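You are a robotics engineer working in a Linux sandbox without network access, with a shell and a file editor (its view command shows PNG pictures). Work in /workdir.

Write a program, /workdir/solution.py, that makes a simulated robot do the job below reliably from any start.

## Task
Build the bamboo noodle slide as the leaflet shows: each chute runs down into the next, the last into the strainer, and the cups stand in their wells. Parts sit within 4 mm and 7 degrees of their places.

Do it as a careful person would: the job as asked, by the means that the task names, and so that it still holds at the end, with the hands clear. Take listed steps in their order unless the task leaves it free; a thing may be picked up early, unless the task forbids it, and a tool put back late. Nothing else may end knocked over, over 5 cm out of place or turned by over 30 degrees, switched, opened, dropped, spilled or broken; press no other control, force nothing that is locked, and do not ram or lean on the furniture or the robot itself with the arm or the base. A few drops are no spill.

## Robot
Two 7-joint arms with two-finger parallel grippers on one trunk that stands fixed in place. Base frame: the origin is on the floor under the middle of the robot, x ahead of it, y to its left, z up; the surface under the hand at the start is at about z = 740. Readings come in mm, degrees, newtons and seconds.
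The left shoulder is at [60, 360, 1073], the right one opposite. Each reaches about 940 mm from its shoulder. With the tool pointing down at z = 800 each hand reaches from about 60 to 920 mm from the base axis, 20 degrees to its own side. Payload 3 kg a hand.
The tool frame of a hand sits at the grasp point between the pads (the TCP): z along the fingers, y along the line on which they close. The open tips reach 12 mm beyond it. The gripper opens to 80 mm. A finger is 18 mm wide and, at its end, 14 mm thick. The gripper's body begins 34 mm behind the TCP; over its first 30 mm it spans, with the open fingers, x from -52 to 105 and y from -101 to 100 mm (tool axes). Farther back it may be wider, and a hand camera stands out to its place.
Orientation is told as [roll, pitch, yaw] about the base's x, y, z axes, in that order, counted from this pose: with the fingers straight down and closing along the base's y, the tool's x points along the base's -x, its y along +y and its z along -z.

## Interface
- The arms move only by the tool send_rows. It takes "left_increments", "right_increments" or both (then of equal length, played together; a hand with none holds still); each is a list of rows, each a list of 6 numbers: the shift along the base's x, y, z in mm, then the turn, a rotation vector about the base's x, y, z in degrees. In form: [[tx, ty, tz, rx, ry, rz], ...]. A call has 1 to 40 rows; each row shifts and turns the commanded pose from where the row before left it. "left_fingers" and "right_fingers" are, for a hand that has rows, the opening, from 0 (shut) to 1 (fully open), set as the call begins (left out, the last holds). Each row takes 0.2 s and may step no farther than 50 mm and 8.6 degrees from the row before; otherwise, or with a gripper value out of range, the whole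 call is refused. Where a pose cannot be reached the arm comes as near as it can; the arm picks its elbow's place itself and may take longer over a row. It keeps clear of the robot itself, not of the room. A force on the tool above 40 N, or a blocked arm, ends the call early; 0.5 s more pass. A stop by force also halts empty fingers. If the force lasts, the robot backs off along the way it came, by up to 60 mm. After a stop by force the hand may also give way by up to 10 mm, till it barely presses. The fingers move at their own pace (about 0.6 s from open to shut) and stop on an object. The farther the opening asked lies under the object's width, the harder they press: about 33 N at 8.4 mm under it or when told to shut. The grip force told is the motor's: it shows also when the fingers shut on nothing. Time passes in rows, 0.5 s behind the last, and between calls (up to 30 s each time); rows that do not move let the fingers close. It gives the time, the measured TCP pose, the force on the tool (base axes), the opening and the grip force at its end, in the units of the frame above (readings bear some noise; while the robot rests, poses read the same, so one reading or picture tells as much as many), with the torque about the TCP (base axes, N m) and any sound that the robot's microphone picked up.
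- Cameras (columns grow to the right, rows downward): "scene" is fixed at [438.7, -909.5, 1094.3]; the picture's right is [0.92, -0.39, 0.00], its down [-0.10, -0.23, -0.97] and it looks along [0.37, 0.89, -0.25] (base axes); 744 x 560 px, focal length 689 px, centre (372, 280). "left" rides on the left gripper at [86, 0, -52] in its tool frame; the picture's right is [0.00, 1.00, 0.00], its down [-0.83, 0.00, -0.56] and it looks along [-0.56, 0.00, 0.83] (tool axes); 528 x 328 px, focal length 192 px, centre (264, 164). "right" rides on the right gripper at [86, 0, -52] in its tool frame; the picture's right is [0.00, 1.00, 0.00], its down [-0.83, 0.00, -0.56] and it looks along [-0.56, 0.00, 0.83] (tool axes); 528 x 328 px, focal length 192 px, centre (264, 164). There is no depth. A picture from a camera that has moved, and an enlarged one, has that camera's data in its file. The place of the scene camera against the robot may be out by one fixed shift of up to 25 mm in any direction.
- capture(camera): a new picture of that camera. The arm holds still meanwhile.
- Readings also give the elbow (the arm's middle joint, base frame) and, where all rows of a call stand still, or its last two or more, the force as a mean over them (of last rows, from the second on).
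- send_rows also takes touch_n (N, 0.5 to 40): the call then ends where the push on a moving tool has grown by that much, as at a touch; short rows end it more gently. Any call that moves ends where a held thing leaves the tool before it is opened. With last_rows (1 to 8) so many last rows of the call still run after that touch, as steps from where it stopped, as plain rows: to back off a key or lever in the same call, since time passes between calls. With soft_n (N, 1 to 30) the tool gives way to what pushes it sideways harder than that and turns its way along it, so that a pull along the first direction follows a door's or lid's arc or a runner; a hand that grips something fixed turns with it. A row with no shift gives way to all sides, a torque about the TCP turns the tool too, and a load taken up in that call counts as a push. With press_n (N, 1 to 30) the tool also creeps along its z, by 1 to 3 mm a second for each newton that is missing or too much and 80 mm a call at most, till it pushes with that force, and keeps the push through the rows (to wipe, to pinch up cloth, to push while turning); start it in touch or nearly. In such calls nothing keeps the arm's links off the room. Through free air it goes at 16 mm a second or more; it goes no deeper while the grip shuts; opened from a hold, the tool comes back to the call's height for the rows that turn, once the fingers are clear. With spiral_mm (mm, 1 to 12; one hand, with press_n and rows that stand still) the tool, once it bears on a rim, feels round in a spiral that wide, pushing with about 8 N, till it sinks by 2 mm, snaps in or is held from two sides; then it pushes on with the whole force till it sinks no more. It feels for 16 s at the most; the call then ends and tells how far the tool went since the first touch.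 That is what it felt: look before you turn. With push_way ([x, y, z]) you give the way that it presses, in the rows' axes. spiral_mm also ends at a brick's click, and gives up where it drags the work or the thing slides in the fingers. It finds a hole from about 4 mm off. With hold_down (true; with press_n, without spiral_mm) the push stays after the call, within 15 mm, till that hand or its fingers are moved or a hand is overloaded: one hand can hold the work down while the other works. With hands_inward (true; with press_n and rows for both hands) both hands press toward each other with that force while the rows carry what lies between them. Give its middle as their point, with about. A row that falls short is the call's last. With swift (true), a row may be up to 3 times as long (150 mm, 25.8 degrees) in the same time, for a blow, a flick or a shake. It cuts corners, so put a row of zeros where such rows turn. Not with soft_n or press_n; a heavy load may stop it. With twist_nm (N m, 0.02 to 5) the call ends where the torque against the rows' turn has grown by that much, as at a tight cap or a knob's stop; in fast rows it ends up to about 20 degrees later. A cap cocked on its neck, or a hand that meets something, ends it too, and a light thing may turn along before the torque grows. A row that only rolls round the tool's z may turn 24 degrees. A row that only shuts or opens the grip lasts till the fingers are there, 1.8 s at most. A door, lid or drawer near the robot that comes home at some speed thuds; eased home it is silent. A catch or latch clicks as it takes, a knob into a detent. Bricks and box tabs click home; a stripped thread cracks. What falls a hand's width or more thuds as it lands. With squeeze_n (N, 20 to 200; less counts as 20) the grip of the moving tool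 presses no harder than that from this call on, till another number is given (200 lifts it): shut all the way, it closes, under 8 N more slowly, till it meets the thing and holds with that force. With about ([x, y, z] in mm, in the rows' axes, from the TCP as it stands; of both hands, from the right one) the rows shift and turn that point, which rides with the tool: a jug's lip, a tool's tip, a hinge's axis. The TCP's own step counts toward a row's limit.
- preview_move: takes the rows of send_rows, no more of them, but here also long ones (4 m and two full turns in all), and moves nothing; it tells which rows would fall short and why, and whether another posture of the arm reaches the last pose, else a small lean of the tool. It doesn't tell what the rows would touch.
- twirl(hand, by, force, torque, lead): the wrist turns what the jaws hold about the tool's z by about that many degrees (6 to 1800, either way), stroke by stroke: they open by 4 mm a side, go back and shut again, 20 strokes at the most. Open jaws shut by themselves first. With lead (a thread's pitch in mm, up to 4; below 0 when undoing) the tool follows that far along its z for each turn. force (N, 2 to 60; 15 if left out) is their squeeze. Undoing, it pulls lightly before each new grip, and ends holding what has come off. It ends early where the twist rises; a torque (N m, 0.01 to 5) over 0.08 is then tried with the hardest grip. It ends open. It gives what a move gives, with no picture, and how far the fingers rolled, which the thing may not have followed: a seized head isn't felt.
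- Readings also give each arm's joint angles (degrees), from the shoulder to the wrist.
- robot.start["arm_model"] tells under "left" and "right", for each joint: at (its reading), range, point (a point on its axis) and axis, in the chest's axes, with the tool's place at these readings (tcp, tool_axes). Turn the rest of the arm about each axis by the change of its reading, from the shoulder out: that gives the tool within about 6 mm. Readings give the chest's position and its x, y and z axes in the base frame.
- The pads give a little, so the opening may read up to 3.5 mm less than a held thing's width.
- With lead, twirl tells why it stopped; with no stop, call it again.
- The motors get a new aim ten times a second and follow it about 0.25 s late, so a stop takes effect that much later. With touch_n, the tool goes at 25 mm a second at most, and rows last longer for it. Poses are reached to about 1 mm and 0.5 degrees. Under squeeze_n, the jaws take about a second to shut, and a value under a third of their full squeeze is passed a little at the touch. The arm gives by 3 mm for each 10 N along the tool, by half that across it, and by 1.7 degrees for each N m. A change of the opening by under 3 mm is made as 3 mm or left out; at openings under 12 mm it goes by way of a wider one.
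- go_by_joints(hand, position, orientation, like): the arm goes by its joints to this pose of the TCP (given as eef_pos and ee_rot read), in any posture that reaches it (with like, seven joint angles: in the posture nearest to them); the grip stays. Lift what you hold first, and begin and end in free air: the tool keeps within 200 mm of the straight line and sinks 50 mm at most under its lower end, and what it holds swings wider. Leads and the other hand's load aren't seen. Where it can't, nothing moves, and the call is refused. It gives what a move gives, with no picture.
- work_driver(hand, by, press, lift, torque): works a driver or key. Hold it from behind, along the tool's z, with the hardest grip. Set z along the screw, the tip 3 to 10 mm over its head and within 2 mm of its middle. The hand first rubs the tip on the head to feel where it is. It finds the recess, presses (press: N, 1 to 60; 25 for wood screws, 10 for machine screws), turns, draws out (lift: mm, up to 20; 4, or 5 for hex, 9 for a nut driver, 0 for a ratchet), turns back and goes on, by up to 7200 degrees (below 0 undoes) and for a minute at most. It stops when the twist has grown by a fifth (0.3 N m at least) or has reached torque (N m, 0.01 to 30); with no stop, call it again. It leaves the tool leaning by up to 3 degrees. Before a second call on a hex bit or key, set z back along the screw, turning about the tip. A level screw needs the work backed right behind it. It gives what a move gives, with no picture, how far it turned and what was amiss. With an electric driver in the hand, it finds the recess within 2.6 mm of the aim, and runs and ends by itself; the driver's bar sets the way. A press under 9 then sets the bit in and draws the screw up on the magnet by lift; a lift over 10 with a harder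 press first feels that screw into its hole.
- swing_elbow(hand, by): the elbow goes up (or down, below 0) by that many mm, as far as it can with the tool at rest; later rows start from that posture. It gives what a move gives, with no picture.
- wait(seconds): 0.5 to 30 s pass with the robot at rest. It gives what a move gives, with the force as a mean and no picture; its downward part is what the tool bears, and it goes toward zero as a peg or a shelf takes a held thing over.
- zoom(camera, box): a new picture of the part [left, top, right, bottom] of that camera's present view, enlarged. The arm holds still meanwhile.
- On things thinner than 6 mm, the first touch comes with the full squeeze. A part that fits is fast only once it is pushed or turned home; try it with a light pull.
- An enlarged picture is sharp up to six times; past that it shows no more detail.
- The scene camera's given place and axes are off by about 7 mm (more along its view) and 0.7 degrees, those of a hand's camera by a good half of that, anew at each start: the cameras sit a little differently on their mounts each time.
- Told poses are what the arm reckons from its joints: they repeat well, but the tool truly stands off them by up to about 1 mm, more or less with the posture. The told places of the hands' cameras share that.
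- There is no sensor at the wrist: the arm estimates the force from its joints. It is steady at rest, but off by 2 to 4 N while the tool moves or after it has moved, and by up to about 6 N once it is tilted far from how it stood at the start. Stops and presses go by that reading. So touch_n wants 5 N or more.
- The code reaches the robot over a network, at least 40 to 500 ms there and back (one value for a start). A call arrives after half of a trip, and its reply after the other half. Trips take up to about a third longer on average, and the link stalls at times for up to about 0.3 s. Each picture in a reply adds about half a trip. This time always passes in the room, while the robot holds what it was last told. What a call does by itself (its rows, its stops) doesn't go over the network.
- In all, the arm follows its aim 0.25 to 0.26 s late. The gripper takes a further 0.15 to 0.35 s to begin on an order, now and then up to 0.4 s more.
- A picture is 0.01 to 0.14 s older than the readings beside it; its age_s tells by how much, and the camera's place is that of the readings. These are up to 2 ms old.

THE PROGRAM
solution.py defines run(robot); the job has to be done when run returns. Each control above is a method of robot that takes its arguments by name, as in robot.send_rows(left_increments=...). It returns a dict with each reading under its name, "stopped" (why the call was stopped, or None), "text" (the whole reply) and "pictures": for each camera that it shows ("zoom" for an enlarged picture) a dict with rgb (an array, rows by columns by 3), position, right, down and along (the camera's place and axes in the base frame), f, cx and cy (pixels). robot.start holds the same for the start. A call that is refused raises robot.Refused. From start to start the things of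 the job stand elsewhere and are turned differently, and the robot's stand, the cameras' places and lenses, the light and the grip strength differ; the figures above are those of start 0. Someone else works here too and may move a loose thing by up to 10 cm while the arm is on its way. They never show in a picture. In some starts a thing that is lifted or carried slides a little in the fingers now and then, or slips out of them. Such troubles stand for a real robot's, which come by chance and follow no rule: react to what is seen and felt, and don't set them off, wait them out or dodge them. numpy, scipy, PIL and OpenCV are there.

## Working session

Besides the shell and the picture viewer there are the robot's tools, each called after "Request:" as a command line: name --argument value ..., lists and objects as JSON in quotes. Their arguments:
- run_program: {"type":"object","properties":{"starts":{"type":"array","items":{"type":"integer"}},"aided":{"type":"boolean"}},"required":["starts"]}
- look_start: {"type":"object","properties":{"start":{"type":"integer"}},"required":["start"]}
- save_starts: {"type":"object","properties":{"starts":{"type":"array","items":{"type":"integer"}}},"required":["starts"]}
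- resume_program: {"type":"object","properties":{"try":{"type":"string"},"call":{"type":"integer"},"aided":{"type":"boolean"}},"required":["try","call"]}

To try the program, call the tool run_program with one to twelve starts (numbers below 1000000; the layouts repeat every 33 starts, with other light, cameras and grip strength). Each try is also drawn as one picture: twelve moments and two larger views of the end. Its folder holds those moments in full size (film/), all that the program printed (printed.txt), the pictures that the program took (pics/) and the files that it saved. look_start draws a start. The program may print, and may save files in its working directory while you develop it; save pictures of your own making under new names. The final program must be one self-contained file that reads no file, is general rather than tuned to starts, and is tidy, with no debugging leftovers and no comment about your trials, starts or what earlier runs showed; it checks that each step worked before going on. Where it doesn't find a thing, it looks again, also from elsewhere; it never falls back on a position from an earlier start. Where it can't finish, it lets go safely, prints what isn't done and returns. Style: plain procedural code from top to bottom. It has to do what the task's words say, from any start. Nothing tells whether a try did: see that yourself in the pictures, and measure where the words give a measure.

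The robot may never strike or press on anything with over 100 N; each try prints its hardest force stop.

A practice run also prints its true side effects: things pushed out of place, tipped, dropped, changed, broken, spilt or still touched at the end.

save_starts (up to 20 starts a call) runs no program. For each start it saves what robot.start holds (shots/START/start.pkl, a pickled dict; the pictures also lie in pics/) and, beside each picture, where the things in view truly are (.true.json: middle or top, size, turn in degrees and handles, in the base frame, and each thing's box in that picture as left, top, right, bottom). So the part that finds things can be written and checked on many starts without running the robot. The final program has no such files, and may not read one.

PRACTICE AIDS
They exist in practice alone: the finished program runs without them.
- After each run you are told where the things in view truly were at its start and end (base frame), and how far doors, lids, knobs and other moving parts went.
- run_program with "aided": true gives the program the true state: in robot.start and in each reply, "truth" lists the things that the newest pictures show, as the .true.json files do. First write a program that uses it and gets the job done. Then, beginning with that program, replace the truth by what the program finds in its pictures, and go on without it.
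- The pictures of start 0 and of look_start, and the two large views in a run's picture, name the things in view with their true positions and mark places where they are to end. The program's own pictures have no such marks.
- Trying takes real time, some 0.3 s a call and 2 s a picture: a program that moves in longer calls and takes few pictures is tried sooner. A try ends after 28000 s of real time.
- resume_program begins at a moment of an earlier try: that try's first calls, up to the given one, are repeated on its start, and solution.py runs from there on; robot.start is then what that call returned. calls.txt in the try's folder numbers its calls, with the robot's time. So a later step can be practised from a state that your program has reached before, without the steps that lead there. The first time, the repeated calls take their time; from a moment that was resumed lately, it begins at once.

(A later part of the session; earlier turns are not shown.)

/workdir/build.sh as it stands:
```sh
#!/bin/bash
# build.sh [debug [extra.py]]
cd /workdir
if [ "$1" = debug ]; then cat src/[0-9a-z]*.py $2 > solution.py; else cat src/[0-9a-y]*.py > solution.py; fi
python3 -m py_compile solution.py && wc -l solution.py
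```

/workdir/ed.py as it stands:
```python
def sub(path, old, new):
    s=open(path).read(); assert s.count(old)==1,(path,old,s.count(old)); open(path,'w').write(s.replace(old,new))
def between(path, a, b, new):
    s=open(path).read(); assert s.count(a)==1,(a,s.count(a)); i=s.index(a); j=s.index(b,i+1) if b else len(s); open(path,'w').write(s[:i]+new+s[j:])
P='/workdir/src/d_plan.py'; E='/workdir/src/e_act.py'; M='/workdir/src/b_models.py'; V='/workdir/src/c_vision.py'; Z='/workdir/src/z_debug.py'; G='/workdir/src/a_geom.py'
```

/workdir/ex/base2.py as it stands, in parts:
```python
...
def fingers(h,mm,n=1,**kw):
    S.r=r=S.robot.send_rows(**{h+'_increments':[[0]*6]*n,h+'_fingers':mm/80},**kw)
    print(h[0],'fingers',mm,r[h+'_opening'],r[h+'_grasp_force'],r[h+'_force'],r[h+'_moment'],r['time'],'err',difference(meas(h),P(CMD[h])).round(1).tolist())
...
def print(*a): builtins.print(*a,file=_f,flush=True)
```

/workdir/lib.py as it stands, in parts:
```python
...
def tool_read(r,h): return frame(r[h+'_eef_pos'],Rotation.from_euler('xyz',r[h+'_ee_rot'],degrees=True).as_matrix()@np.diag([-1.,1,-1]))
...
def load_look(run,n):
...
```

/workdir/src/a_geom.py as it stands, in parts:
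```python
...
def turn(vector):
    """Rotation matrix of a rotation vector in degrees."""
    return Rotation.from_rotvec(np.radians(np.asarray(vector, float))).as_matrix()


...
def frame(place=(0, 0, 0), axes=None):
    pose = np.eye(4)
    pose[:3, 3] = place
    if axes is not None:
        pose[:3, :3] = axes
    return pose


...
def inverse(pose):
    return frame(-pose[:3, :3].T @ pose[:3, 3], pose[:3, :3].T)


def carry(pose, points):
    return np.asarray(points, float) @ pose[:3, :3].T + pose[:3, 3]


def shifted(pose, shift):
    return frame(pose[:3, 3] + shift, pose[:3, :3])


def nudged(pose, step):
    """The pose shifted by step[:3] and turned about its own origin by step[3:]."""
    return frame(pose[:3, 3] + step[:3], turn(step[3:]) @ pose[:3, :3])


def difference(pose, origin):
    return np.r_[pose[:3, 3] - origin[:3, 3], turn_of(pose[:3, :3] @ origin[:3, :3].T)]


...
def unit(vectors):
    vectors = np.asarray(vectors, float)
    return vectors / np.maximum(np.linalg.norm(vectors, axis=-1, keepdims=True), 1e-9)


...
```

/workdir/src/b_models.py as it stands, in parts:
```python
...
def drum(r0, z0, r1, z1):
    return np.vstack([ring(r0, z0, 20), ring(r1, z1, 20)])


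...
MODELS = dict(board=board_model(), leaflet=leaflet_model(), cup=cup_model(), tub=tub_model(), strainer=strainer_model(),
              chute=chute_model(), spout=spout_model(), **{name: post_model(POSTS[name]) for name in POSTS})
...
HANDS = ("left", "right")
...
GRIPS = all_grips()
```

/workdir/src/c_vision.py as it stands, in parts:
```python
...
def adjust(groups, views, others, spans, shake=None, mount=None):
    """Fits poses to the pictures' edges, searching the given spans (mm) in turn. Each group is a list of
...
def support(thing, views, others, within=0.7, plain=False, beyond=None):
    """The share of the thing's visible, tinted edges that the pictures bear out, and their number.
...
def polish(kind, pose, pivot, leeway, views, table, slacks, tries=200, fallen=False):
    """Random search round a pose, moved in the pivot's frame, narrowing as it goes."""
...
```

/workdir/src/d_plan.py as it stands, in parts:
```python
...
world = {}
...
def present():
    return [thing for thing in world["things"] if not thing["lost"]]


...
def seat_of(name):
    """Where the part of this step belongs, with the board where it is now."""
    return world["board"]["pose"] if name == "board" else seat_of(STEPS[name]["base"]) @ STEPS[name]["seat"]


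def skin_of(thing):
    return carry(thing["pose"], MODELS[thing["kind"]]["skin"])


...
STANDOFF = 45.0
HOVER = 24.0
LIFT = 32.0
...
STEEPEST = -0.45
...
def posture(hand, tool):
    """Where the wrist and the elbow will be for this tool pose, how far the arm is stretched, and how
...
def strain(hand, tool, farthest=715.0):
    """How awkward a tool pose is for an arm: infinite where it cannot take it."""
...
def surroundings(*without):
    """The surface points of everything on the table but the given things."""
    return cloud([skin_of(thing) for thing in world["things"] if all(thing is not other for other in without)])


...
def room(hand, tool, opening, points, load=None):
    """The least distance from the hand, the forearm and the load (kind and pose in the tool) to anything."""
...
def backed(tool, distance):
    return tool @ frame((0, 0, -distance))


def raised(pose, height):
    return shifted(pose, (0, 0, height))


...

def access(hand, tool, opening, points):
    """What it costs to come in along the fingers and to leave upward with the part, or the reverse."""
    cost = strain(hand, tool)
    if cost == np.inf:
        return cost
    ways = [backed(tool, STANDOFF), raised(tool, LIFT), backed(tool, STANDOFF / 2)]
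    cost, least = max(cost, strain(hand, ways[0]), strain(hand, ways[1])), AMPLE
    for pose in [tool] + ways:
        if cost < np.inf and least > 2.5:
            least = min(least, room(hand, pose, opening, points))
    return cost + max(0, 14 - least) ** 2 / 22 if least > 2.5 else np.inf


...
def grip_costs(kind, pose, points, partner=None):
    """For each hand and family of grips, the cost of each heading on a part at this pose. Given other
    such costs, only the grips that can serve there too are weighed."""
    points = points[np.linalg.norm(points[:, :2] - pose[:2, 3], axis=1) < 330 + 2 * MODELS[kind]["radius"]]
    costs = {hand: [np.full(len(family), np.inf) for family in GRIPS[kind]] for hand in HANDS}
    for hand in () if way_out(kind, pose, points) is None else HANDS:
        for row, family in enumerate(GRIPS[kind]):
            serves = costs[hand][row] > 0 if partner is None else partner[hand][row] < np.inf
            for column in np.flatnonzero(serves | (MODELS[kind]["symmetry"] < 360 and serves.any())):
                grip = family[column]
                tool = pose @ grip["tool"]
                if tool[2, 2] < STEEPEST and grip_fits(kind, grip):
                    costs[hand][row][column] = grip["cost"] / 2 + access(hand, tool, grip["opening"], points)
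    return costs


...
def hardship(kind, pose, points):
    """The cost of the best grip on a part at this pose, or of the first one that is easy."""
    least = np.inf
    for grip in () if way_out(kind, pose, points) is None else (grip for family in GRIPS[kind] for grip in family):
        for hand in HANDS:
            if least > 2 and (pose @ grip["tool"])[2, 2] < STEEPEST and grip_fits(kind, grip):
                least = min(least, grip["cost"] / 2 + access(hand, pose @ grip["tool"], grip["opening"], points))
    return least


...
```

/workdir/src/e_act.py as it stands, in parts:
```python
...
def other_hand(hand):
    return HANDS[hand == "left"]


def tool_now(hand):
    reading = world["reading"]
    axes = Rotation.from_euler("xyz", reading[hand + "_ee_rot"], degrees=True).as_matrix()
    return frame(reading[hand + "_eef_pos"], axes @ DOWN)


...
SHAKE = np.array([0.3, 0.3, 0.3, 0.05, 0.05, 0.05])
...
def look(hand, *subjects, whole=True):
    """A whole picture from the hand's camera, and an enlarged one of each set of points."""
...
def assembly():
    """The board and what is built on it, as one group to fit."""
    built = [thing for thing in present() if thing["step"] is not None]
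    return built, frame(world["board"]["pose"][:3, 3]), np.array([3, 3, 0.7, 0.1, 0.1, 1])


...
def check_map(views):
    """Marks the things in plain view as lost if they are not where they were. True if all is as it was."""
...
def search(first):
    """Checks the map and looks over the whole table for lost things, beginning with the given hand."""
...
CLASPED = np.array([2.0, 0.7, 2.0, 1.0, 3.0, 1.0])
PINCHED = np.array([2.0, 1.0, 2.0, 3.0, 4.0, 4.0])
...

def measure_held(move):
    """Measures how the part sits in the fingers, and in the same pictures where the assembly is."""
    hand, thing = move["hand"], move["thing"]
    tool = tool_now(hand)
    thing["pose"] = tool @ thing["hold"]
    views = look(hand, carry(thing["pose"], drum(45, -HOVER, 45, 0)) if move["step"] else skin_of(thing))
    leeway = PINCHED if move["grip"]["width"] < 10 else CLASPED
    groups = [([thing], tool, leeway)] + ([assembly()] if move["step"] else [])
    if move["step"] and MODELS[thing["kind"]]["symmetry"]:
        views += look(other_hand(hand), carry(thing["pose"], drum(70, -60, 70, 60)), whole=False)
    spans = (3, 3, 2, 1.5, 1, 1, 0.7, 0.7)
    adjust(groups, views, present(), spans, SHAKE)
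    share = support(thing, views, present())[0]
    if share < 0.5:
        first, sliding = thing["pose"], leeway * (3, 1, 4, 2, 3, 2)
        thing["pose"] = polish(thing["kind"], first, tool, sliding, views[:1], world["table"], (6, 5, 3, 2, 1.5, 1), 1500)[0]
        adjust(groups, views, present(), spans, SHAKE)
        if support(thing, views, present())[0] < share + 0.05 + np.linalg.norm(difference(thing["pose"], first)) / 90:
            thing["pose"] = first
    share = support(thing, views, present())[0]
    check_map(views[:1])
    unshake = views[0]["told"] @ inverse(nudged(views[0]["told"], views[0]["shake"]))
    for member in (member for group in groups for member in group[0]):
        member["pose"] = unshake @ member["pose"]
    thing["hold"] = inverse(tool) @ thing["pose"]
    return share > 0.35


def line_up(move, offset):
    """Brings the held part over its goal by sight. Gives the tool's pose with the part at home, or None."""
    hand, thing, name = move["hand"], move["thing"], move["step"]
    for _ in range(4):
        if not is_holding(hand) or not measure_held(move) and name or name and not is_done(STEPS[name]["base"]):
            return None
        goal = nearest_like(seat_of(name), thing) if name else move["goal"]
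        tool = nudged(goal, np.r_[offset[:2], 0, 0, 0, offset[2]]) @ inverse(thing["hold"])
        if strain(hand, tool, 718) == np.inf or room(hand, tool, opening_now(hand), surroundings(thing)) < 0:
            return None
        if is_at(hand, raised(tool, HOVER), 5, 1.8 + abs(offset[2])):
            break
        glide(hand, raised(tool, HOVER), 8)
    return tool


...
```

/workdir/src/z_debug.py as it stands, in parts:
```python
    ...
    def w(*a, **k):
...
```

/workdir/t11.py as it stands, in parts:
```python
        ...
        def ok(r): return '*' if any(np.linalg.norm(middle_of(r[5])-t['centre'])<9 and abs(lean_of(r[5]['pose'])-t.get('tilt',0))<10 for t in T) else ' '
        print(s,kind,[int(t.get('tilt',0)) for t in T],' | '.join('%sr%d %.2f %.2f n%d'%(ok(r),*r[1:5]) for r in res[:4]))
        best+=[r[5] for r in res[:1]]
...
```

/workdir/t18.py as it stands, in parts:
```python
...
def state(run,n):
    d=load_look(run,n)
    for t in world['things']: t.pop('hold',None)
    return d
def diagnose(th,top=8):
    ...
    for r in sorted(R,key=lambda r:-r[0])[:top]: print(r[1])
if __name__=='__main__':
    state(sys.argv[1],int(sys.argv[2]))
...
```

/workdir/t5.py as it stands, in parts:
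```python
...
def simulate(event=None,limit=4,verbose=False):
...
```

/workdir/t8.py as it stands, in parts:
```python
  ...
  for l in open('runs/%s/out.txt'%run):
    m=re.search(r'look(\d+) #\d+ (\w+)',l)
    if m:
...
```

```bash
cd /workdir && awk '$1>=355 && $1<=412' runs/016_start33/out.txt | cut -c1-220 | grep -v identified | head -40; cat > /tmp/v2.py <<'E'
from t18 import *
state('016_start45',241)
th=[t for t in world['things'] if t['kind']=='post 2'][0]
diagnose(th)
pts=surroundings(th)
for fam in GRIPS['post 2']:
  for g in fam:
    tool=th['pose']@g['tool']
    if round(np.degrees(np.arccos(-g['tool'][2,2].clip(-1,1))))==112 and tool[2,2]<STEEPEST:
        print(g['heading'],g['tool'][2,3],[room('right',shifted(tool,w),45,pts) for w in (0,np.array([0,0,32]))],strain('right',tool,718),posture('right',tool)[2:])
E
./py /tmp/v2.py
```

```text
  357  carry_out <left post 2 w33 lean12 hd345 step=None cost3.3 at (873.3,291.2,740.9|y24.5 l0.1) goal (600.0,-35.0,740.1|y-0.7 l0.0)>
  361     travel True left [863.9 289.6 990.    0.  -12.1   9.5] err [ 2.2 -1.6 -0.7  0.1  0.2  0.1] [11.7, 49.1, -10.1, 60.1, 4.9, 59.9, 13.4]
  362     look047 #211 left [866.  288.  989.3   0.2 -11.9   9.6] [192, 940] o 44.9 q [60.  5. 60. 13.]
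  362     fit_loose <post 2 (873.4,291.2,741.1|y27.0 l0.1)>
  364     look048 #214 left [865.4 288.1 857.    0.4 -12.   12. ] [192, 458] o 44.9 q [64.  5. 47. 16.]
  364     fit_loose <post 2 (873.7,291.3,740.3|y27.1 l0.1)>
  367       #216 no touch None [873.8, 291.5, 813.3] F [0.9, 0.6, -0.1] o 44.9
  369    felt True off at point [ 0.2  0.2 -0. ] track [ 1.8 -1.3 -1.1  0.4  0.1  0. ]
  370    closed 32.8 42.9 [0.8, 0.4, -0.4]
  380     look049 #221 left [601.9 -36.9 835.6   0.4 -12.1 -16.1] [192, 310] o 32.4 q [108.  -4.  25.  25.]
  380    held True slip(tool) [ 1.7  0.3 -0.7  0.2  0.2  0.4] pose (600.2,-35.8,762.9|y-1.4 l0.3) board (754.2,-24.8,740.1|y-90.7 l0.0) sup (0.46, 124)
  383       #224 STOP stopped in row 6 (left hand): the force on the tool changed by as much as was asked; the commanded pose now lies on the row's line, as far along as th [602.1, -36.7, 829.7] F [-2.2, 0.2, 0.1] o 32.4
  385    felt False off at point [ 0.3 -0.4 20.9] track [ 2.8 -1.8  0.   0.4  0.1 -0.2]
  386     look050 #227 left [604.  -37.4 836.7   0.4 -12.  -15.6] [192, 305] o 32.4 q [107.  -4.  26.  25.]
  386    held True slip(tool) [ 2.3  0.3 -0.8  0.1  0.9  0.4] pose (600.8,-35.7,764.0|y-0.9 l1.0) board (754.2,-24.8,740.1|y-90.7 l0.0) sup (0.52, 124)
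  388       #230 STOP stopped in row 6 (left hand): the force on the tool changed by as much as was asked; the commanded pose now lies on the row's line, as far along as th [602.9, -37.2, 829.6] F [-2.2, -0.4, -0.6] o 32
  390    felt False off at point [ 0.5 -0.7 20.8] track [0. 0. 0. 0. 0. 0.]
  392   put FAILED
  392   set_down <left post 2 w33 lean12 hd345 step=None cost3.3 at (600.8,-35.7,764.0|y-0.9 l1.0) goal (600.0,-35.0,740.1|y-0.7 l0.0)> (873.7,291.3,740.3|y27.1 l0.1)
  401      look051 #234 left [875.6 291.7 836.3  -0.4 -13.1  12.7] [192, 303] o 32.4 q [60.  9. 46. 15.]
  401     held True slip(tool) [ 4.6  0.6 15.3  1.3 -0.2  4.1] pose (876.2,291.3,747.4|y23.4 l1.5) board (754.2,-24.8,740.1|y-90.7 l0.0) sup (0.91, 139)
  404      look052 #237 left [874.4 291.9 852.8  -0.  -11.9  16.5] [192, 350] o 32.4 q [58.  9. 50. 19.]
  404     held True slip(tool) [ 5.1  0.3 15.   1.3 -0.2  4. ] pose (872.8,291.2,764.1|y27.3 l0.4) board (754.2,-24.8,740.1|y-90.7 l0.0) sup (0.94, 146)
  405        #239 STOP stopped in row 13 (left hand): the force on the tool changed by as much as was asked; the commanded pose now lies on the row's line, as far along as t [875.6, 291.7, 829.8] F [0.1, -2.0, 0.6] o 32.
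  408     felt False off at point [ 0.3 -0.4  4.8] track [-0.5 -0.1  0.  -0.4 -0.1  0.2]
  411   look053 #243 left [866.4 289.6 873.5  -0.  -11.9  16.5] [192, 519] o 45.2 q [63.  8. 50. 19.]
  411   fit_loose <post 2 (873.3,290.8,740.7|y27.2 l0.2)>
  411  carry_out <left post 2 w33 lean12 hd165 step=None cost1.8 at (873.3,290.8,740.7|y27.2 l0.2) goal (600.0,-35.0,740.1|y-0.7 l0.0)>
way [18.  0. 32.]
left w33 z18 lean128 tilt38 fingers 5.0 hand 11.8 access inf
left w33 z18 lean138 tilt48 fingers 5.0 hand 9.3 access inf
left w33 z19 lean112 tilt22 fingers 4.5 hand 3.6 access 5.2
right w33 z19 lean112 tilt22 fingers 4.5 hand 3.6 access 5.2
left w33 z19 lean112 tilt22 fingers 4.5 hand 3.6 access 4.9
right w33 z19 lean112 tilt22 fingers 4.5 hand 3.6 access 5.8
left w33 z20 lean90 tilt0 fingers 0.2 hand -3.5 access inf
right w33 z20 lean90 tilt0 fingers 0.2 hand -3.5 access inf
180 41.376180219752264 [np.float64(-5.864702663862886), np.float64(-0.7667524204466645)] 0.7677729752421733 (np.float64(604.1491319117602), np.float64(195.8728875219531))
180 18.876180219752264 [np.float64(3.583335704282547), np.float64(3.6283891481994033)] 0.9056760437380442 (np.float64(583.0806947937006), np.float64(196.43852499455505))
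180 59.876180219752264 [np.float64(-5.655332001652994), np.float64(6.93277020484777)] 0.648123469612744 (np.float64(621.540781354054), np.float64(195.43547589529817))
0 41.376180219752264 [np.float64(-5.8647026638629995), np.float64(-0.7667524204467782)] 0.12095078719334594 (np.float64(604.1491319117602), np.float64(15.87288752195306))
0 18.876180219752264 [np.float64(3.5833357042826037), np.float64(3.628389148199517)] 0.24471291887416782 (np.float64(583.0806947937006), np.float64(16.43852499455508))
0 59.876180219752264 [np.float64(-5.6553320016529085), np.float64(6.93277020484777)] 0.012236572230289795 (np.float64(621.540781354054), np.float64(15.43547589529814))
```

```bash
cd /workdir && cat > /tmp/hs.py <<'E'
import glob,re,collections,numpy as np
S=collections.defaultdict(list)
for f in sorted(glob.glob('/workdir/runs/01[2-6]_start*/out.txt')):
    k=None
    for l in open(f):
        m=re.search(r'carry_out <(\w+) (post|\w+)',l)
        if m: k=m.group(2)+(' T' if 'step=None' in l else '')
        m=re.search(r'^ *(\d+) +held (\w+) slip\(tool\) \[(.*?)\].*sup \(([\d.]+), (\d+)',l)
        if m:
            d=np.array(m.group(3).split(),float); S[k].append(float(m.group(4)))
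            if np.linalg.norm(d[:3])>5 or np.linalg.norm(d[3:])>6 or float(m.group(4))<.55: print(f.split('/')[3],m.group(1),k,d,m.group(4),m.group(5))
for k,v in sorted(S.items()): print(k,len(v),np.percentile(v,[0,5,25,50,90]).round(2))
E
python3 /tmp/hs.py
```

```text
012_start13 343 post [ 8.8  1.   2.5 -1.9 27.9 -0.7] 0.44 145
012_start13 347 post [-2.3  1.3 13.6 -0.2 66.8 -1.3] 0.48 139
012_start8 118 strainer [-22.7   0.5  17.2  -0.8   0.2  -3.6] 0.72 92
012_start8 120 strainer [-22.6   0.9  17.4  -0.7   0.2  -3.9] 0.65 100
012_start8 124 strainer [-22.8   0.7  17.2  -0.5   1.7  -3.8] 0.7 98
013_start15 1671 chute [-0.3 -1.9  1.3  0.1 -0.3 -0.3] 0.52 228
013_start15 1679 chute [ 0.1 -1.9  1.   0.1 -0.3 -0.2] 0.53 226
013_start15 1686 chute [ 1.3 -2.   1.1  0.  -0.6 -0.2] 0.53 227
013_start15 1698 chute [ 6.2 -2.2  0.6  0.2 -0.5 -0.3] 0.66 213
013_start15 1706 chute [ 7.6 -2.2  0.4  0.1 -0.7 -0.3] 0.75 216
013_start15 1710 chute [ 7.8 -2.1 -0.2  0.2 -0.7 -0.3] 0.8 222
013_start15 1717 chute [ 8.  -1.9  0.1  0.1 -0.7 -0.3] 0.8 222
013_start15 1721 chute [ 8.1 -2.  -0.   0.1 -0.7 -0.4] 0.8 221
013_start15 1857 chute [ 0.7 -0.7  0.5  1.1 -1.5  0.5] 0.45 220
013_start16 791 chute T [ 0.8 -0.9 -0.4  0.1 -0.3 -0.1] 0.52 168
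013_start16 1708 cup T [ 3.4  0.1 -2.4  0.1  6.6 -0.4] 0.74 220
013_start16 1709 cup T [ 3.5  0.1 -2.6  0.1  6.6 -0.4] 0.72 220
013_start16 2648 post T [ 0.5  0.5 -0.4  0.1  0.4 -0.4] 0.45 122
013_start16 2673 post T [ 0.8  0.1  1.3  0.1  0.9 -1. ] 0.52 122
013_start16 2730 post T [ 1.1  0.3  1.3 -0.5  0.5 -1.2] 0.53 120
013_start16 2879 chute [-0.  -0.1  0.8 -0.1  0.  -1.1] 0.37 169
013_start16 2919 spout [-0.6 -0.3 -0.1  0.2  0.   0.1] 0.45 246
013_start16 2924 spout [-0.6 -0.1  0.   0.1  0.2 -0.2] 0.38 246
013_start16 2929 spout [-0.4 -0.2 -0.1 -0.2  0.2 -0.6] 0.39 247
013_start16 2934 spout [-0.1 -0.2 -0.2 -0.1  0.3 -0.7] 0.37 244
013_start16 2937 spout [-0.3 -0.1 -0.  -0.1  0.3 -1. ] 0.36 252
013_start16 2942 spout [-0.2  0.1 -0.4 -0.1  0.1 -1.1] 0.43 253
013_start16 2944 spout [ 0.1 -0.  -0.1 -0.3  0.3 -1. ] 0.35 247
013_start16 2949 spout [-0.3 -0.2  0.  -0.4  0.4 -1.7] 0.37 243
013_start16 2954 spout [-0.2  0.2 -0.2 -0.9  0.4 -2.5] 0.41 242
013_start16 2960 spout [-0.4 -0.1  0.1 -1.   0.6 -3.1] 0.38 238
013_start17 231 cup [-0.1 -0.2  0.1 -0.1 -0.7 -0.1] 0.2 171
013_start17 238 cup [-0.3  0.3  0.4  0.1 -1.3 -0. ] 0.22 210
013_start17 242 cup [-0.2  0.2  0.8 -0.4 -1.9 -0.1] 0.26 208
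013_start17 251 cup [-0.2  0.4  1.1 -0.5 -2.6 -0.2] 0.23 204
013_start17 256 cup [ 0.   0.5  0.9 -0.6 -3.  -0.2] 0.19 208
013_start17 264 cup [-0.5  0.5  1.  -0.7 -2.4 -0.2] 0.21 210
013_start17 269 cup [-4.8 -0.1 18.3  5.   2.  -0.4] 0.88 190
013_start17 271 cup [-4.4 -0.  18.   5.2  2.4 -0.4] 0.91 194
013_start18 94 tub [ 0.1 -0.8  0.7  0.8  0.2 -0.2] 0.18 145
013_start18 101 tub [ 0.1 -1.2  0.8  1.   0.6 -0.1] 0.21 210
013_start18 106 tub [ 0.2 -1.2  0.4  0.9  0.1  0.4] 0.25 208
013_start33 233 cup [-0.5  0.3 18.2  1.9  0.1 -4. ] 0.88 161
013_start33 236 cup [-0.3  0.3 18.   1.3  0.2 -4. ] 0.88 156
013_start37 527 post T [-1.8 -0.   1.4  0.1  2.1  0.1] 0.45 42
013_start37 530 post T [-2.  -0.2  1.6  0.1  2.   0.2] 0.45 42
014_start13 134 strainer [ 0.7  0.5  0.4  0.  -2.3  0.1] 0.51 116
014_start13 136 strainer [ 0.5  0.6  0.3  0.2 -2.2  0.1] 0.5 118
014_start13 828 chute [-0.8  2.4  0.1  5.2  3.   0.1] 0.76 217
014_start14 195 cup [-1.6  1.   5.5  1.   0.5 -2.4] 0.83 164
014_start14 197 cup [-1.4  0.6  5.6  1.1  0.5 -2.4] 0.84 166
015_start35 299 post [ 0.3  0.1 -0.4  0.2 -0.9  0.4] 0.48 124
015_start35 305 post [-0.9 -0.3 16.2 -0.1  0.6  0.7] 0.78 172
015_start35 307 post [-0.4  0.2 15.  -0.1  0.   0.8] 0.78 186
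015_start36 169 cup [-1.   0.5  6.6  0.5 -0.6 -4.3] 0.82 156
015_start36 171 cup [-0.9  0.7  6.4  0.2 -0.6 -4.3] 0.8 152
015_start40 174 cup [ 2.4 -0.3 -1.4 -0.2  0.6  0. ] 0.27 158
015_start40 179 cup [ 0.   0.1 11.7  1.4 -0.3  0.9] 0.86 192
015_start40 181 cup [-0.1  0.4 11.7  1.6 -0.3  0.9] 0.89 196
015_start40 972 chute [ 4.   1.1  7.2  3.3 -1.5 -0.1] 0.8 144
015_start40 974 chute [ 4.5  1.2  7.2  3.6 -1.8 -0.3] 0.85 156
015_start40 1378 spout T [-0.   0.6  0.6  0.2 -1.4  0.2] 0.46 178
015_start42 735 chute T [-1.  -0.1  0.1  0.1 -0.3 -0.4] 0.5 24
015_start43 1530 spout T [ 0.7  0.6 -0.  -0.3 -1.6  0.6] 0.52 176
015_start43 1532 spout T [ 0.8  0.4 -0.1 -0.3 -1.6  0.8] 0.54 176
016_start33 380 post T [ 1.7  0.3 -0.7  0.2  0.2  0.4] 0.46 124
016_start33 386 post T [ 2.3  0.3 -0.8  0.1  0.9  0.4] 0.52 124
016_start33 401 post T [ 4.6  0.6 15.3  1.3 -0.2  4.1] 0.91 139
016_start33 404 post T [ 5.1  0.3 15.   1.3 -0.2  4. ] 0.94 146
016_start45 2116 strainer T [-0.3 -0.4  4.9 -0.3 -1.8 -0.3] 0.46 145
016_start45 2118 strainer T [ 0.3 -0.8  6.4  0.2 -1.  -0.3] 0.75 148
chute 201 [0.37 0.59 0.71 0.77 0.85]
chute T 55 [0.5  0.64 0.74 0.8  0.92]
cup 123 [0.19 0.31 0.77 0.82 0.87]
cup T 21 [0.66 0.66 0.73 0.78 0.87]
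post 204 [0.44 0.62 0.76 0.8  0.88]
post T 106 [0.45 0.52 0.81 0.85 0.92]
spout 39 [0.35 0.37 0.51 0.68 0.75]
spout T 14 [0.46 0.5  0.6  0.75 0.89]
strainer 48 [0.5  0.58 0.64 0.73 0.83]
strainer T 6 [0.46 0.51 0.68 0.74 0.86]
tub 42 [0.18 0.27 0.66 0.72 0.79]
tub T 3 [0.83 0.83 0.84 0.86 0.96]
```

```bash
cd /workdir && python3 - <<'E'
from ed import *
s=open(E).read()
a=s.index('def measure_held(move):'); b=s.index('def line_up(')
s=s[:a]+'''def fit_held(groups, views):
    """Fits the held part, which is the first group, and the rest. If that fits poorly, the part may have
    slid down or round in the fingers. Gives the share of its edges that are borne out."""
    (thing,), tool, leeway = groups[0]
    spans, expected, others = (3, 3, 2, 1.5, 1, 1, 0.7, 0.7), thing["pose"], [t for t in present() if t is not groups[0][0][0]]
    adjust(groups, views, others, spans, SHAKE)
    best = support(thing, views, others)[0] + 0.05
    if best < 0.72:
        down, sliding = unit(tool[2, 1] * tool[:3, 1] - (0, 0, 1)), leeway * (3, 1, 4, 2, 3, 2)
        guesses = [shifted(expected, depth * down) for depth in range(4, 30, 4)]
        guesses.append(polish(thing["kind"], expected, tool, sliding, views[:1], world["table"], (6, 5, 3, 2, 1.5, 1), 1500)[0])
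        for trial in (dict(thing, pose=guess) for guess in guesses):
            adjust([([trial], tool, 1.5 * leeway)], views, others, spans[:6])
            merit = support(trial, views, others)[0] - np.linalg.norm(difference(trial["pose"], expected)) / 120
            if merit > best:
                best, thing["pose"] = merit, trial["pose"]
        adjust(groups, views, others, spans[3:], SHAKE)
    return support(thing, views, others)[0]


def measure_held(move):
    """Measures how the part sits in the fingers, and in the same pictures where the assembly is."""
    hand, thing = move["hand"], move["thing"]
    tool = tool_now(hand)
    thing["pose"] = tool @ thing["hold"]
    views = look(hand, carry(thing["pose"], drum(45, -HOVER, 45, 0)) if move["step"] else skin_of(thing))
    groups = [([thing], tool, PINCHED if move["grip"]["width"] < 10 else CLASPED)] + ([assembly()] if move["step"] else [])
    if move["step"] and MODELS[thing["kind"]]["symmetry"]:
        views += look(other_hand(hand), carry(thing["pose"], drum(70, -60, 70, 60)), whole=False)
    share = fit_held(groups, views)
    check_map(views[:1])
    unshake = views[0]["told"] @ inverse(nudged(views[0]["told"], views[0]["shake"]))
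    for member in (member for group in groups for member in group[0]):
        member["pose"] = unshake @ member["pose"]
    thing["hold"] = inverse(tool) @ thing["pose"]
    return share > 0.35


'''+s[b:]
open(E,'w').write(s)
E
cat > t20.py <<'E'
# replay of held measurements, as they were and with made-up slides
from lib import *
import re
def events(run):
    looks=[]; cur=None
    for l in open('/workdir/runs/%s/out.txt'%run):
        m=re.search(r'carry_out <(\w+) (post \d|\w+) w(\d+).*step=(None)?',l)
        if m: cur=m.groups()
        m=re.search(r'look(\d+) #\d+ (\w+)',l)
        if m: looks.append((int(m.group(1)),m.group(2)))
        m=re.search(r'^ *(\d+) +held (\w+) slip\(tool\) \[(.*?)\].*sup \(([\d.]+), (\d+)',l)
        if m:
            ls=looks[-2:] if looks[-1][1]!=cur[0] else looks[-1:]
            yield cur,[n for n,_ in ls],m.group(1),np.array(m.group(3).split(),float),float(m.group(4))
def replay(run,cur,ls,shift=None):
    V=[]
    for n in ls: d=load_look(run,n); V+=d['views']
    th=[t for t in world['things'] if 'hold' in t][0]; tool=tool_read(d['reading'],cur[0]); exp=th['pose']
    if shift is not None: th['pose']=shift(tool,exp)
    groups=[([th],tool,PINCHED if int(cur[2])<10 else CLASPED)]+([assembly()] if not cur[3] else [])
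    sh=fit_held(groups,V)
    un=V[0]['told']@inverse(nudged(V[0]['told'],V[0]['shake']))
    return sh,difference(inverse(tool)@un@th['pose'],inverse(tool)@exp)
if __name__=='__main__':
  rng=np.random.default_rng(0)
  for run in sys.argv[2:]:
    for cur,ls,t,slip,sup in events(run):
        if sys.argv[1]=='low':
            if sup<.62:
                t0=time.time(); sh,d=replay(run,cur,ls); print(run,t,cur,'was',sup,slip,'now %.2f'%sh,d,'%.1fs'%(time.time()-t0),flush=True)
        elif sup>.55:
            s0,d0=replay(run,cur,ls); depth=rng.uniform(3,22); tw=rng.normal(size=3)*(1,1.5,3)
            def shift(tool,exp):
                down=unit(tool[2,1]*tool[:3,1]-(0,0,1)); return shifted(tool@frame(axes=turn(tw))@inverse(tool)@exp,-depth*down)
            sh,d=replay(run,cur,ls,shift); e=d-d0
            bad=np.linalg.norm(e[:3])>1.5 or np.linalg.norm(e[3:5])>2.5
            print('BAD' if bad else 'ok',run,t,cur,'depth %.0f'%depth,tw,'%.2f %.2f'%(s0,sh),e,flush=True)
E
(./py t20.py low 016_start33 016_start45 015_start35 015_start40 015_start43 014_start13 > /tmp/a.txt 2>&1 & timeout 500 ./py t20.py sim 014_start1 014_start4 014_start8 014_start16 016_start37 > /tmp/b.txt 2>&1; wait); cat /tmp/a.txt; grep -c ^ok /tmp/b.txt; grep -v ^ok /tmp/b.txt
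```

```text
016_start33 98 ('left', 'tub', '4', None) was 0.56 [ 0.   0.4  1.  -1.  -0.1 -0.9] now 0.56 [-0.83  1.1   0.61 -0.91 -0.02 -0.81] 0.3s
016_start33 380 ('left', 'post 2', '33', 'None') was 0.46 [ 1.7  0.3 -0.7  0.2  0.2  0.4] now 0.78 [ 4.14  0.5  14.75  0.4  -1.35  1.32] 0.3s
016_start33 386 ('left', 'post 2', '33', 'None') was 0.52 [ 2.3  0.3 -0.8  0.1  0.9  0.4] now 0.77 [ 2.46 -0.14 15.96  0.76 -1.27  2.19] 0.3s
016_start45 420 ('left', 'post 1', '33', 'None') was 0.59 [-0.1  0.3  0.4  0.1  0.   0.2] now 0.54 [-0.18  0.27  0.58 -0.02  0.22  0.28] 0.3s
016_start45 562 ('left', 'post 1', '33', 'None') was 0.6 [-0.9  0.5  0.4  0.2  0.4  0.3] now 0.60 [-0.62  0.99  0.54 -0.07  0.33  0.98] 0.3s
016_start45 2116 ('right', 'strainer', '15', 'None') was 0.46 [-0.3 -0.4  4.9 -0.3 -1.8 -0.3] now 0.78 [-0.03 -0.75  5.7   0.11 -0.32 -0.  ] 0.3s
015_start35 299 ('right', 'post 1', '33', None) was 0.48 [ 0.3  0.1 -0.4  0.2 -0.9  0.4] now 0.82 [-0.43 -0.16 15.21  0.   -0.07  0.27] 0.5s
015_start40 174 ('left', 'cup', '51', None) was 0.27 [ 2.4 -0.3 -1.4 -0.2  0.6  0. ] now 0.88 [-0.74 -0.76 12.33  2.17 -0.09  0.01] 0.3s
015_start40 1172 ('right', 'chute', '4', None) was 0.55 [ 0.7  1.   2.9  3.1 -2.9 -0.4] now 0.55 [-1.63 -1.36  1.92  3.22 -2.91 -0.77] 0.6s
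015_start40 1378 ('right', 'spout', '51', 'None') was 0.46 [-0.   0.6  0.6  0.2 -1.4  0.2] now 0.47 [-0.48  0.68  0.27  0.16 -1.66  0.49] 0.3s
015_start40 1428 ('left', 'spout', '51', None) was 0.59 [-0.6  0.3  0.4 -0.5  0.2  0.2] now 0.57 [-0.56  0.52  0.14 -0.69  0.24  0.19] 0.6s
015_start43 1530 ('right', 'spout', '51', 'None') was 0.52 [ 0.7  0.6 -0.  -0.3 -1.6  0.6] now 0.52 [-0.38  1.02  0.95 -0.02 -1.8   0.78] 0.3s
015_start43 1532 ('right', 'spout', '51', 'None') was 0.54 [ 0.8  0.4 -0.1 -0.3 -1.6  0.8] now 0.55 [ 0.12 -0.09 -0.08  0.08 -0.01  0.33] 0.3s
014_start13 134 ('left', 'strainer', '15', None) was 0.51 [ 0.7  0.5  0.4  0.  -2.3  0.1] now 0.52 [-2.04  0.41 -0.05  0.09 -3.03  0.01] 0.3s
014_start13 136 ('left', 'strainer', '15', None) was 0.5 [ 0.5  0.6  0.3  0.2 -2.2  0.1] now 0.50 [-0.84  0.11 -0.45  0.05 -0.87  0.01] 0.3s
93
BAD 014_start1 482 ('left', 'post 3', '33', None) depth 11 [-1.17  2.61 -1.49] 0.94 0.81 [ 2.48  5.24 -1.04 -1.27  0.43 -2.3 ]
BAD 014_start1 578 ('left', 'post 4', '33', 'None') depth 9 [-0.26  2.38  3.96] 0.86 0.60 [  0.34 -11.12   0.    -0.4    2.86   3.93]
BAD 014_start1 616 ('left', 'post 4', '33', 'None') depth 10 [-2.2   0.08  2.05] 0.71 0.30 [-4.12  8.94 -4.84 -2.27 -0.22  2.09]
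BAD 014_start1 623 ('left', 'post 4', '33', 'None') depth 11 [-0.62  2.73 -3.96] 0.86 0.46 [ -0.39  -5.41 -15.6   -0.79   3.41  -3.88]
BAD 014_start1 652 ('left', 'post 4', '33', None) depth 21 [0.94 0.07 6.01] 0.83 0.68 [ 2.02  0.59 -4.51 -1.73 -1.29  1.92]
BAD 014_start4 424 ('left', 'post 5', '33', None) depth 19 [-0.36 -2.85 -0.33] 0.83 0.83 [ 0.06  0.03  0.03  3.26  0.04 -3.41]
BAD 014_start8 475 ('right', 'post 3', '33', None) depth 18 [-1.   -1.05 -4.42] 0.74 0.68 [ 1.89  1.02 -3.24  1.75 -1.35 -3.65]
BAD 014_start8 673 ('right', 'chute', '43', None) depth 19 [ 0.2  -0.57  7.66] 0.82 0.13 [ -4.58   1.72 -18.31  -0.35  -0.69   7.41]
BAD 014_start8 752 ('right', 'chute', '43', 'None') depth 9 [ 0.16 -1.25  7.04] 0.73 0.64 [-0.09 -2.95  3.06  3.02  2.96  1.76]
BAD 014_start16 224 ('left', 'cup', '51', None) depth 21 [ 0.75 -1.44  1.69] 0.78 0.74 [ 0.7  -0.22 -1.47  0.12 -0.95  1.69]
BAD 014_start16 360 ('left', 'post 2', '33', 'None') depth 5 [ 0.41 -0.4  -1.39] 0.93 0.70 [ 2.39 -0.29 -4.18  0.27  2.13 -1.15]
BAD 016_start37 141 ('left', 'strainer', '15', None) depth 22 [ 2.    1.42 -1.14] 0.57 0.61 [ 1.46 -0.08 -0.16  0.16  2.89 -1.12]
BAD 016_start37 529 ('left', 'post 5', '33', None) depth 6 [ 0.58 -2.16  6.36] 0.83 0.79 [-0.73 -1.43 -0.42 -7.02 -0.2   7.77]
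BAD 016_start37 569 ('right', 'chute', '43', None) depth 22 [ 0.92 -1.68  3.45] 0.74 0.29 [ -6.46  -0.75 -21.12   1.36  -2.75   2.92]
BAD 016_start37 676 ('right', 'chute', '4', 'None') depth 5 [ 1.38  1.62 -0.9 ] 0.86 0.86 [ 0.55  1.33 -2.04 -1.72 -0.04 -0.53]
BAD 016_start37 724 ('left', 'chute', '4', None) depth 7 [-0.94  2.93 -2.69] 0.79 0.70 [ 0.36  1.15  1.4  -1.03  0.74 -0.34]
```

```bash
cd /workdir && python3 - <<'E'
from ed import *
sub(P,"def access(hand, tool, opening, points):","def access(hand, tool, opening, points, lift=(0, 0, LIFT)):")
sub(P,"ways = [backed(tool, STANDOFF), raised(tool, LIFT), backed(tool, STANDOFF / 2)]","ways = [backed(tool, STANDOFF), shifted(tool, lift), backed(tool, STANDOFF / 2)]")
sub(P,"""    for hand in () if way_out(kind, pose, points) is None else HANDS:
""","""    lift = way_out(kind, pose, points)
    for hand in () if lift is None else HANDS:
""")
sub(P,"""grip["cost"] / 2 + access(hand, tool, grip["opening"], points)
""","""grip["cost"] / 2 + access(hand, tool, grip["opening"], points, lift)
""")
sub(P,"""    least = np.inf
    for grip in () if way_out(kind, pose, points) is None else (grip for family in GRIPS[kind] for grip in family):
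""","""    least, lift = np.inf, way_out(kind, pose, points)
    for grip in () if lift is None else (grip for family in GRIPS[kind] for grip in family):
""")
sub(P,"""access(hand, pose @ grip["tool"], grip["opening"], points))""","""access(hand, pose @ grip["tool"], grip["opening"], points, lift))""")
sub(E,"""    (thing,), tool, leeway = groups[0]
    spans, expected, others = (3, 3, 2, 1.5, 1, 1, 0.7, 0.7), thing["pose"], [t for t in present() if t is not groups[0][0][0]]
""","""    (thing,), tool, leeway = groups[0]
    spans, expected = (3, 3, 2, 1.5, 1, 1, 0.7, 0.7), thing["pose"]
    others = [other for other in present() if other is not thing]
""")
E
cat > /tmp/v2.py <<'E'
from t18 import *
state('016_start45',241)
for t in world['things']:
    if t['kind']=='post 3': t['pose']=seat_of('post 3'); t['step']='post 3'
    t['moves']=1; t['tries']=1
print(simulate())
E
timeout 570 ./py /tmp/v2.py
```

```text
(13, ['[post 1~>629,35~] l 14.6 w33 l89', '[post 1~>640,-315] r 9.3 w33 l59', '[chute>640,-420] r 2.0 w4 l22', '[post 2~>620,404~] l 17.5 w33 l112', '[post 2~>620,-35] l 6.9 w33 l43', 'worst 26s'])
```

```bash
cd /workdir && cp -r src keep/src_v7 && ./build.sh debug ex/sab.py
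```

```text
2060 solution.py
```

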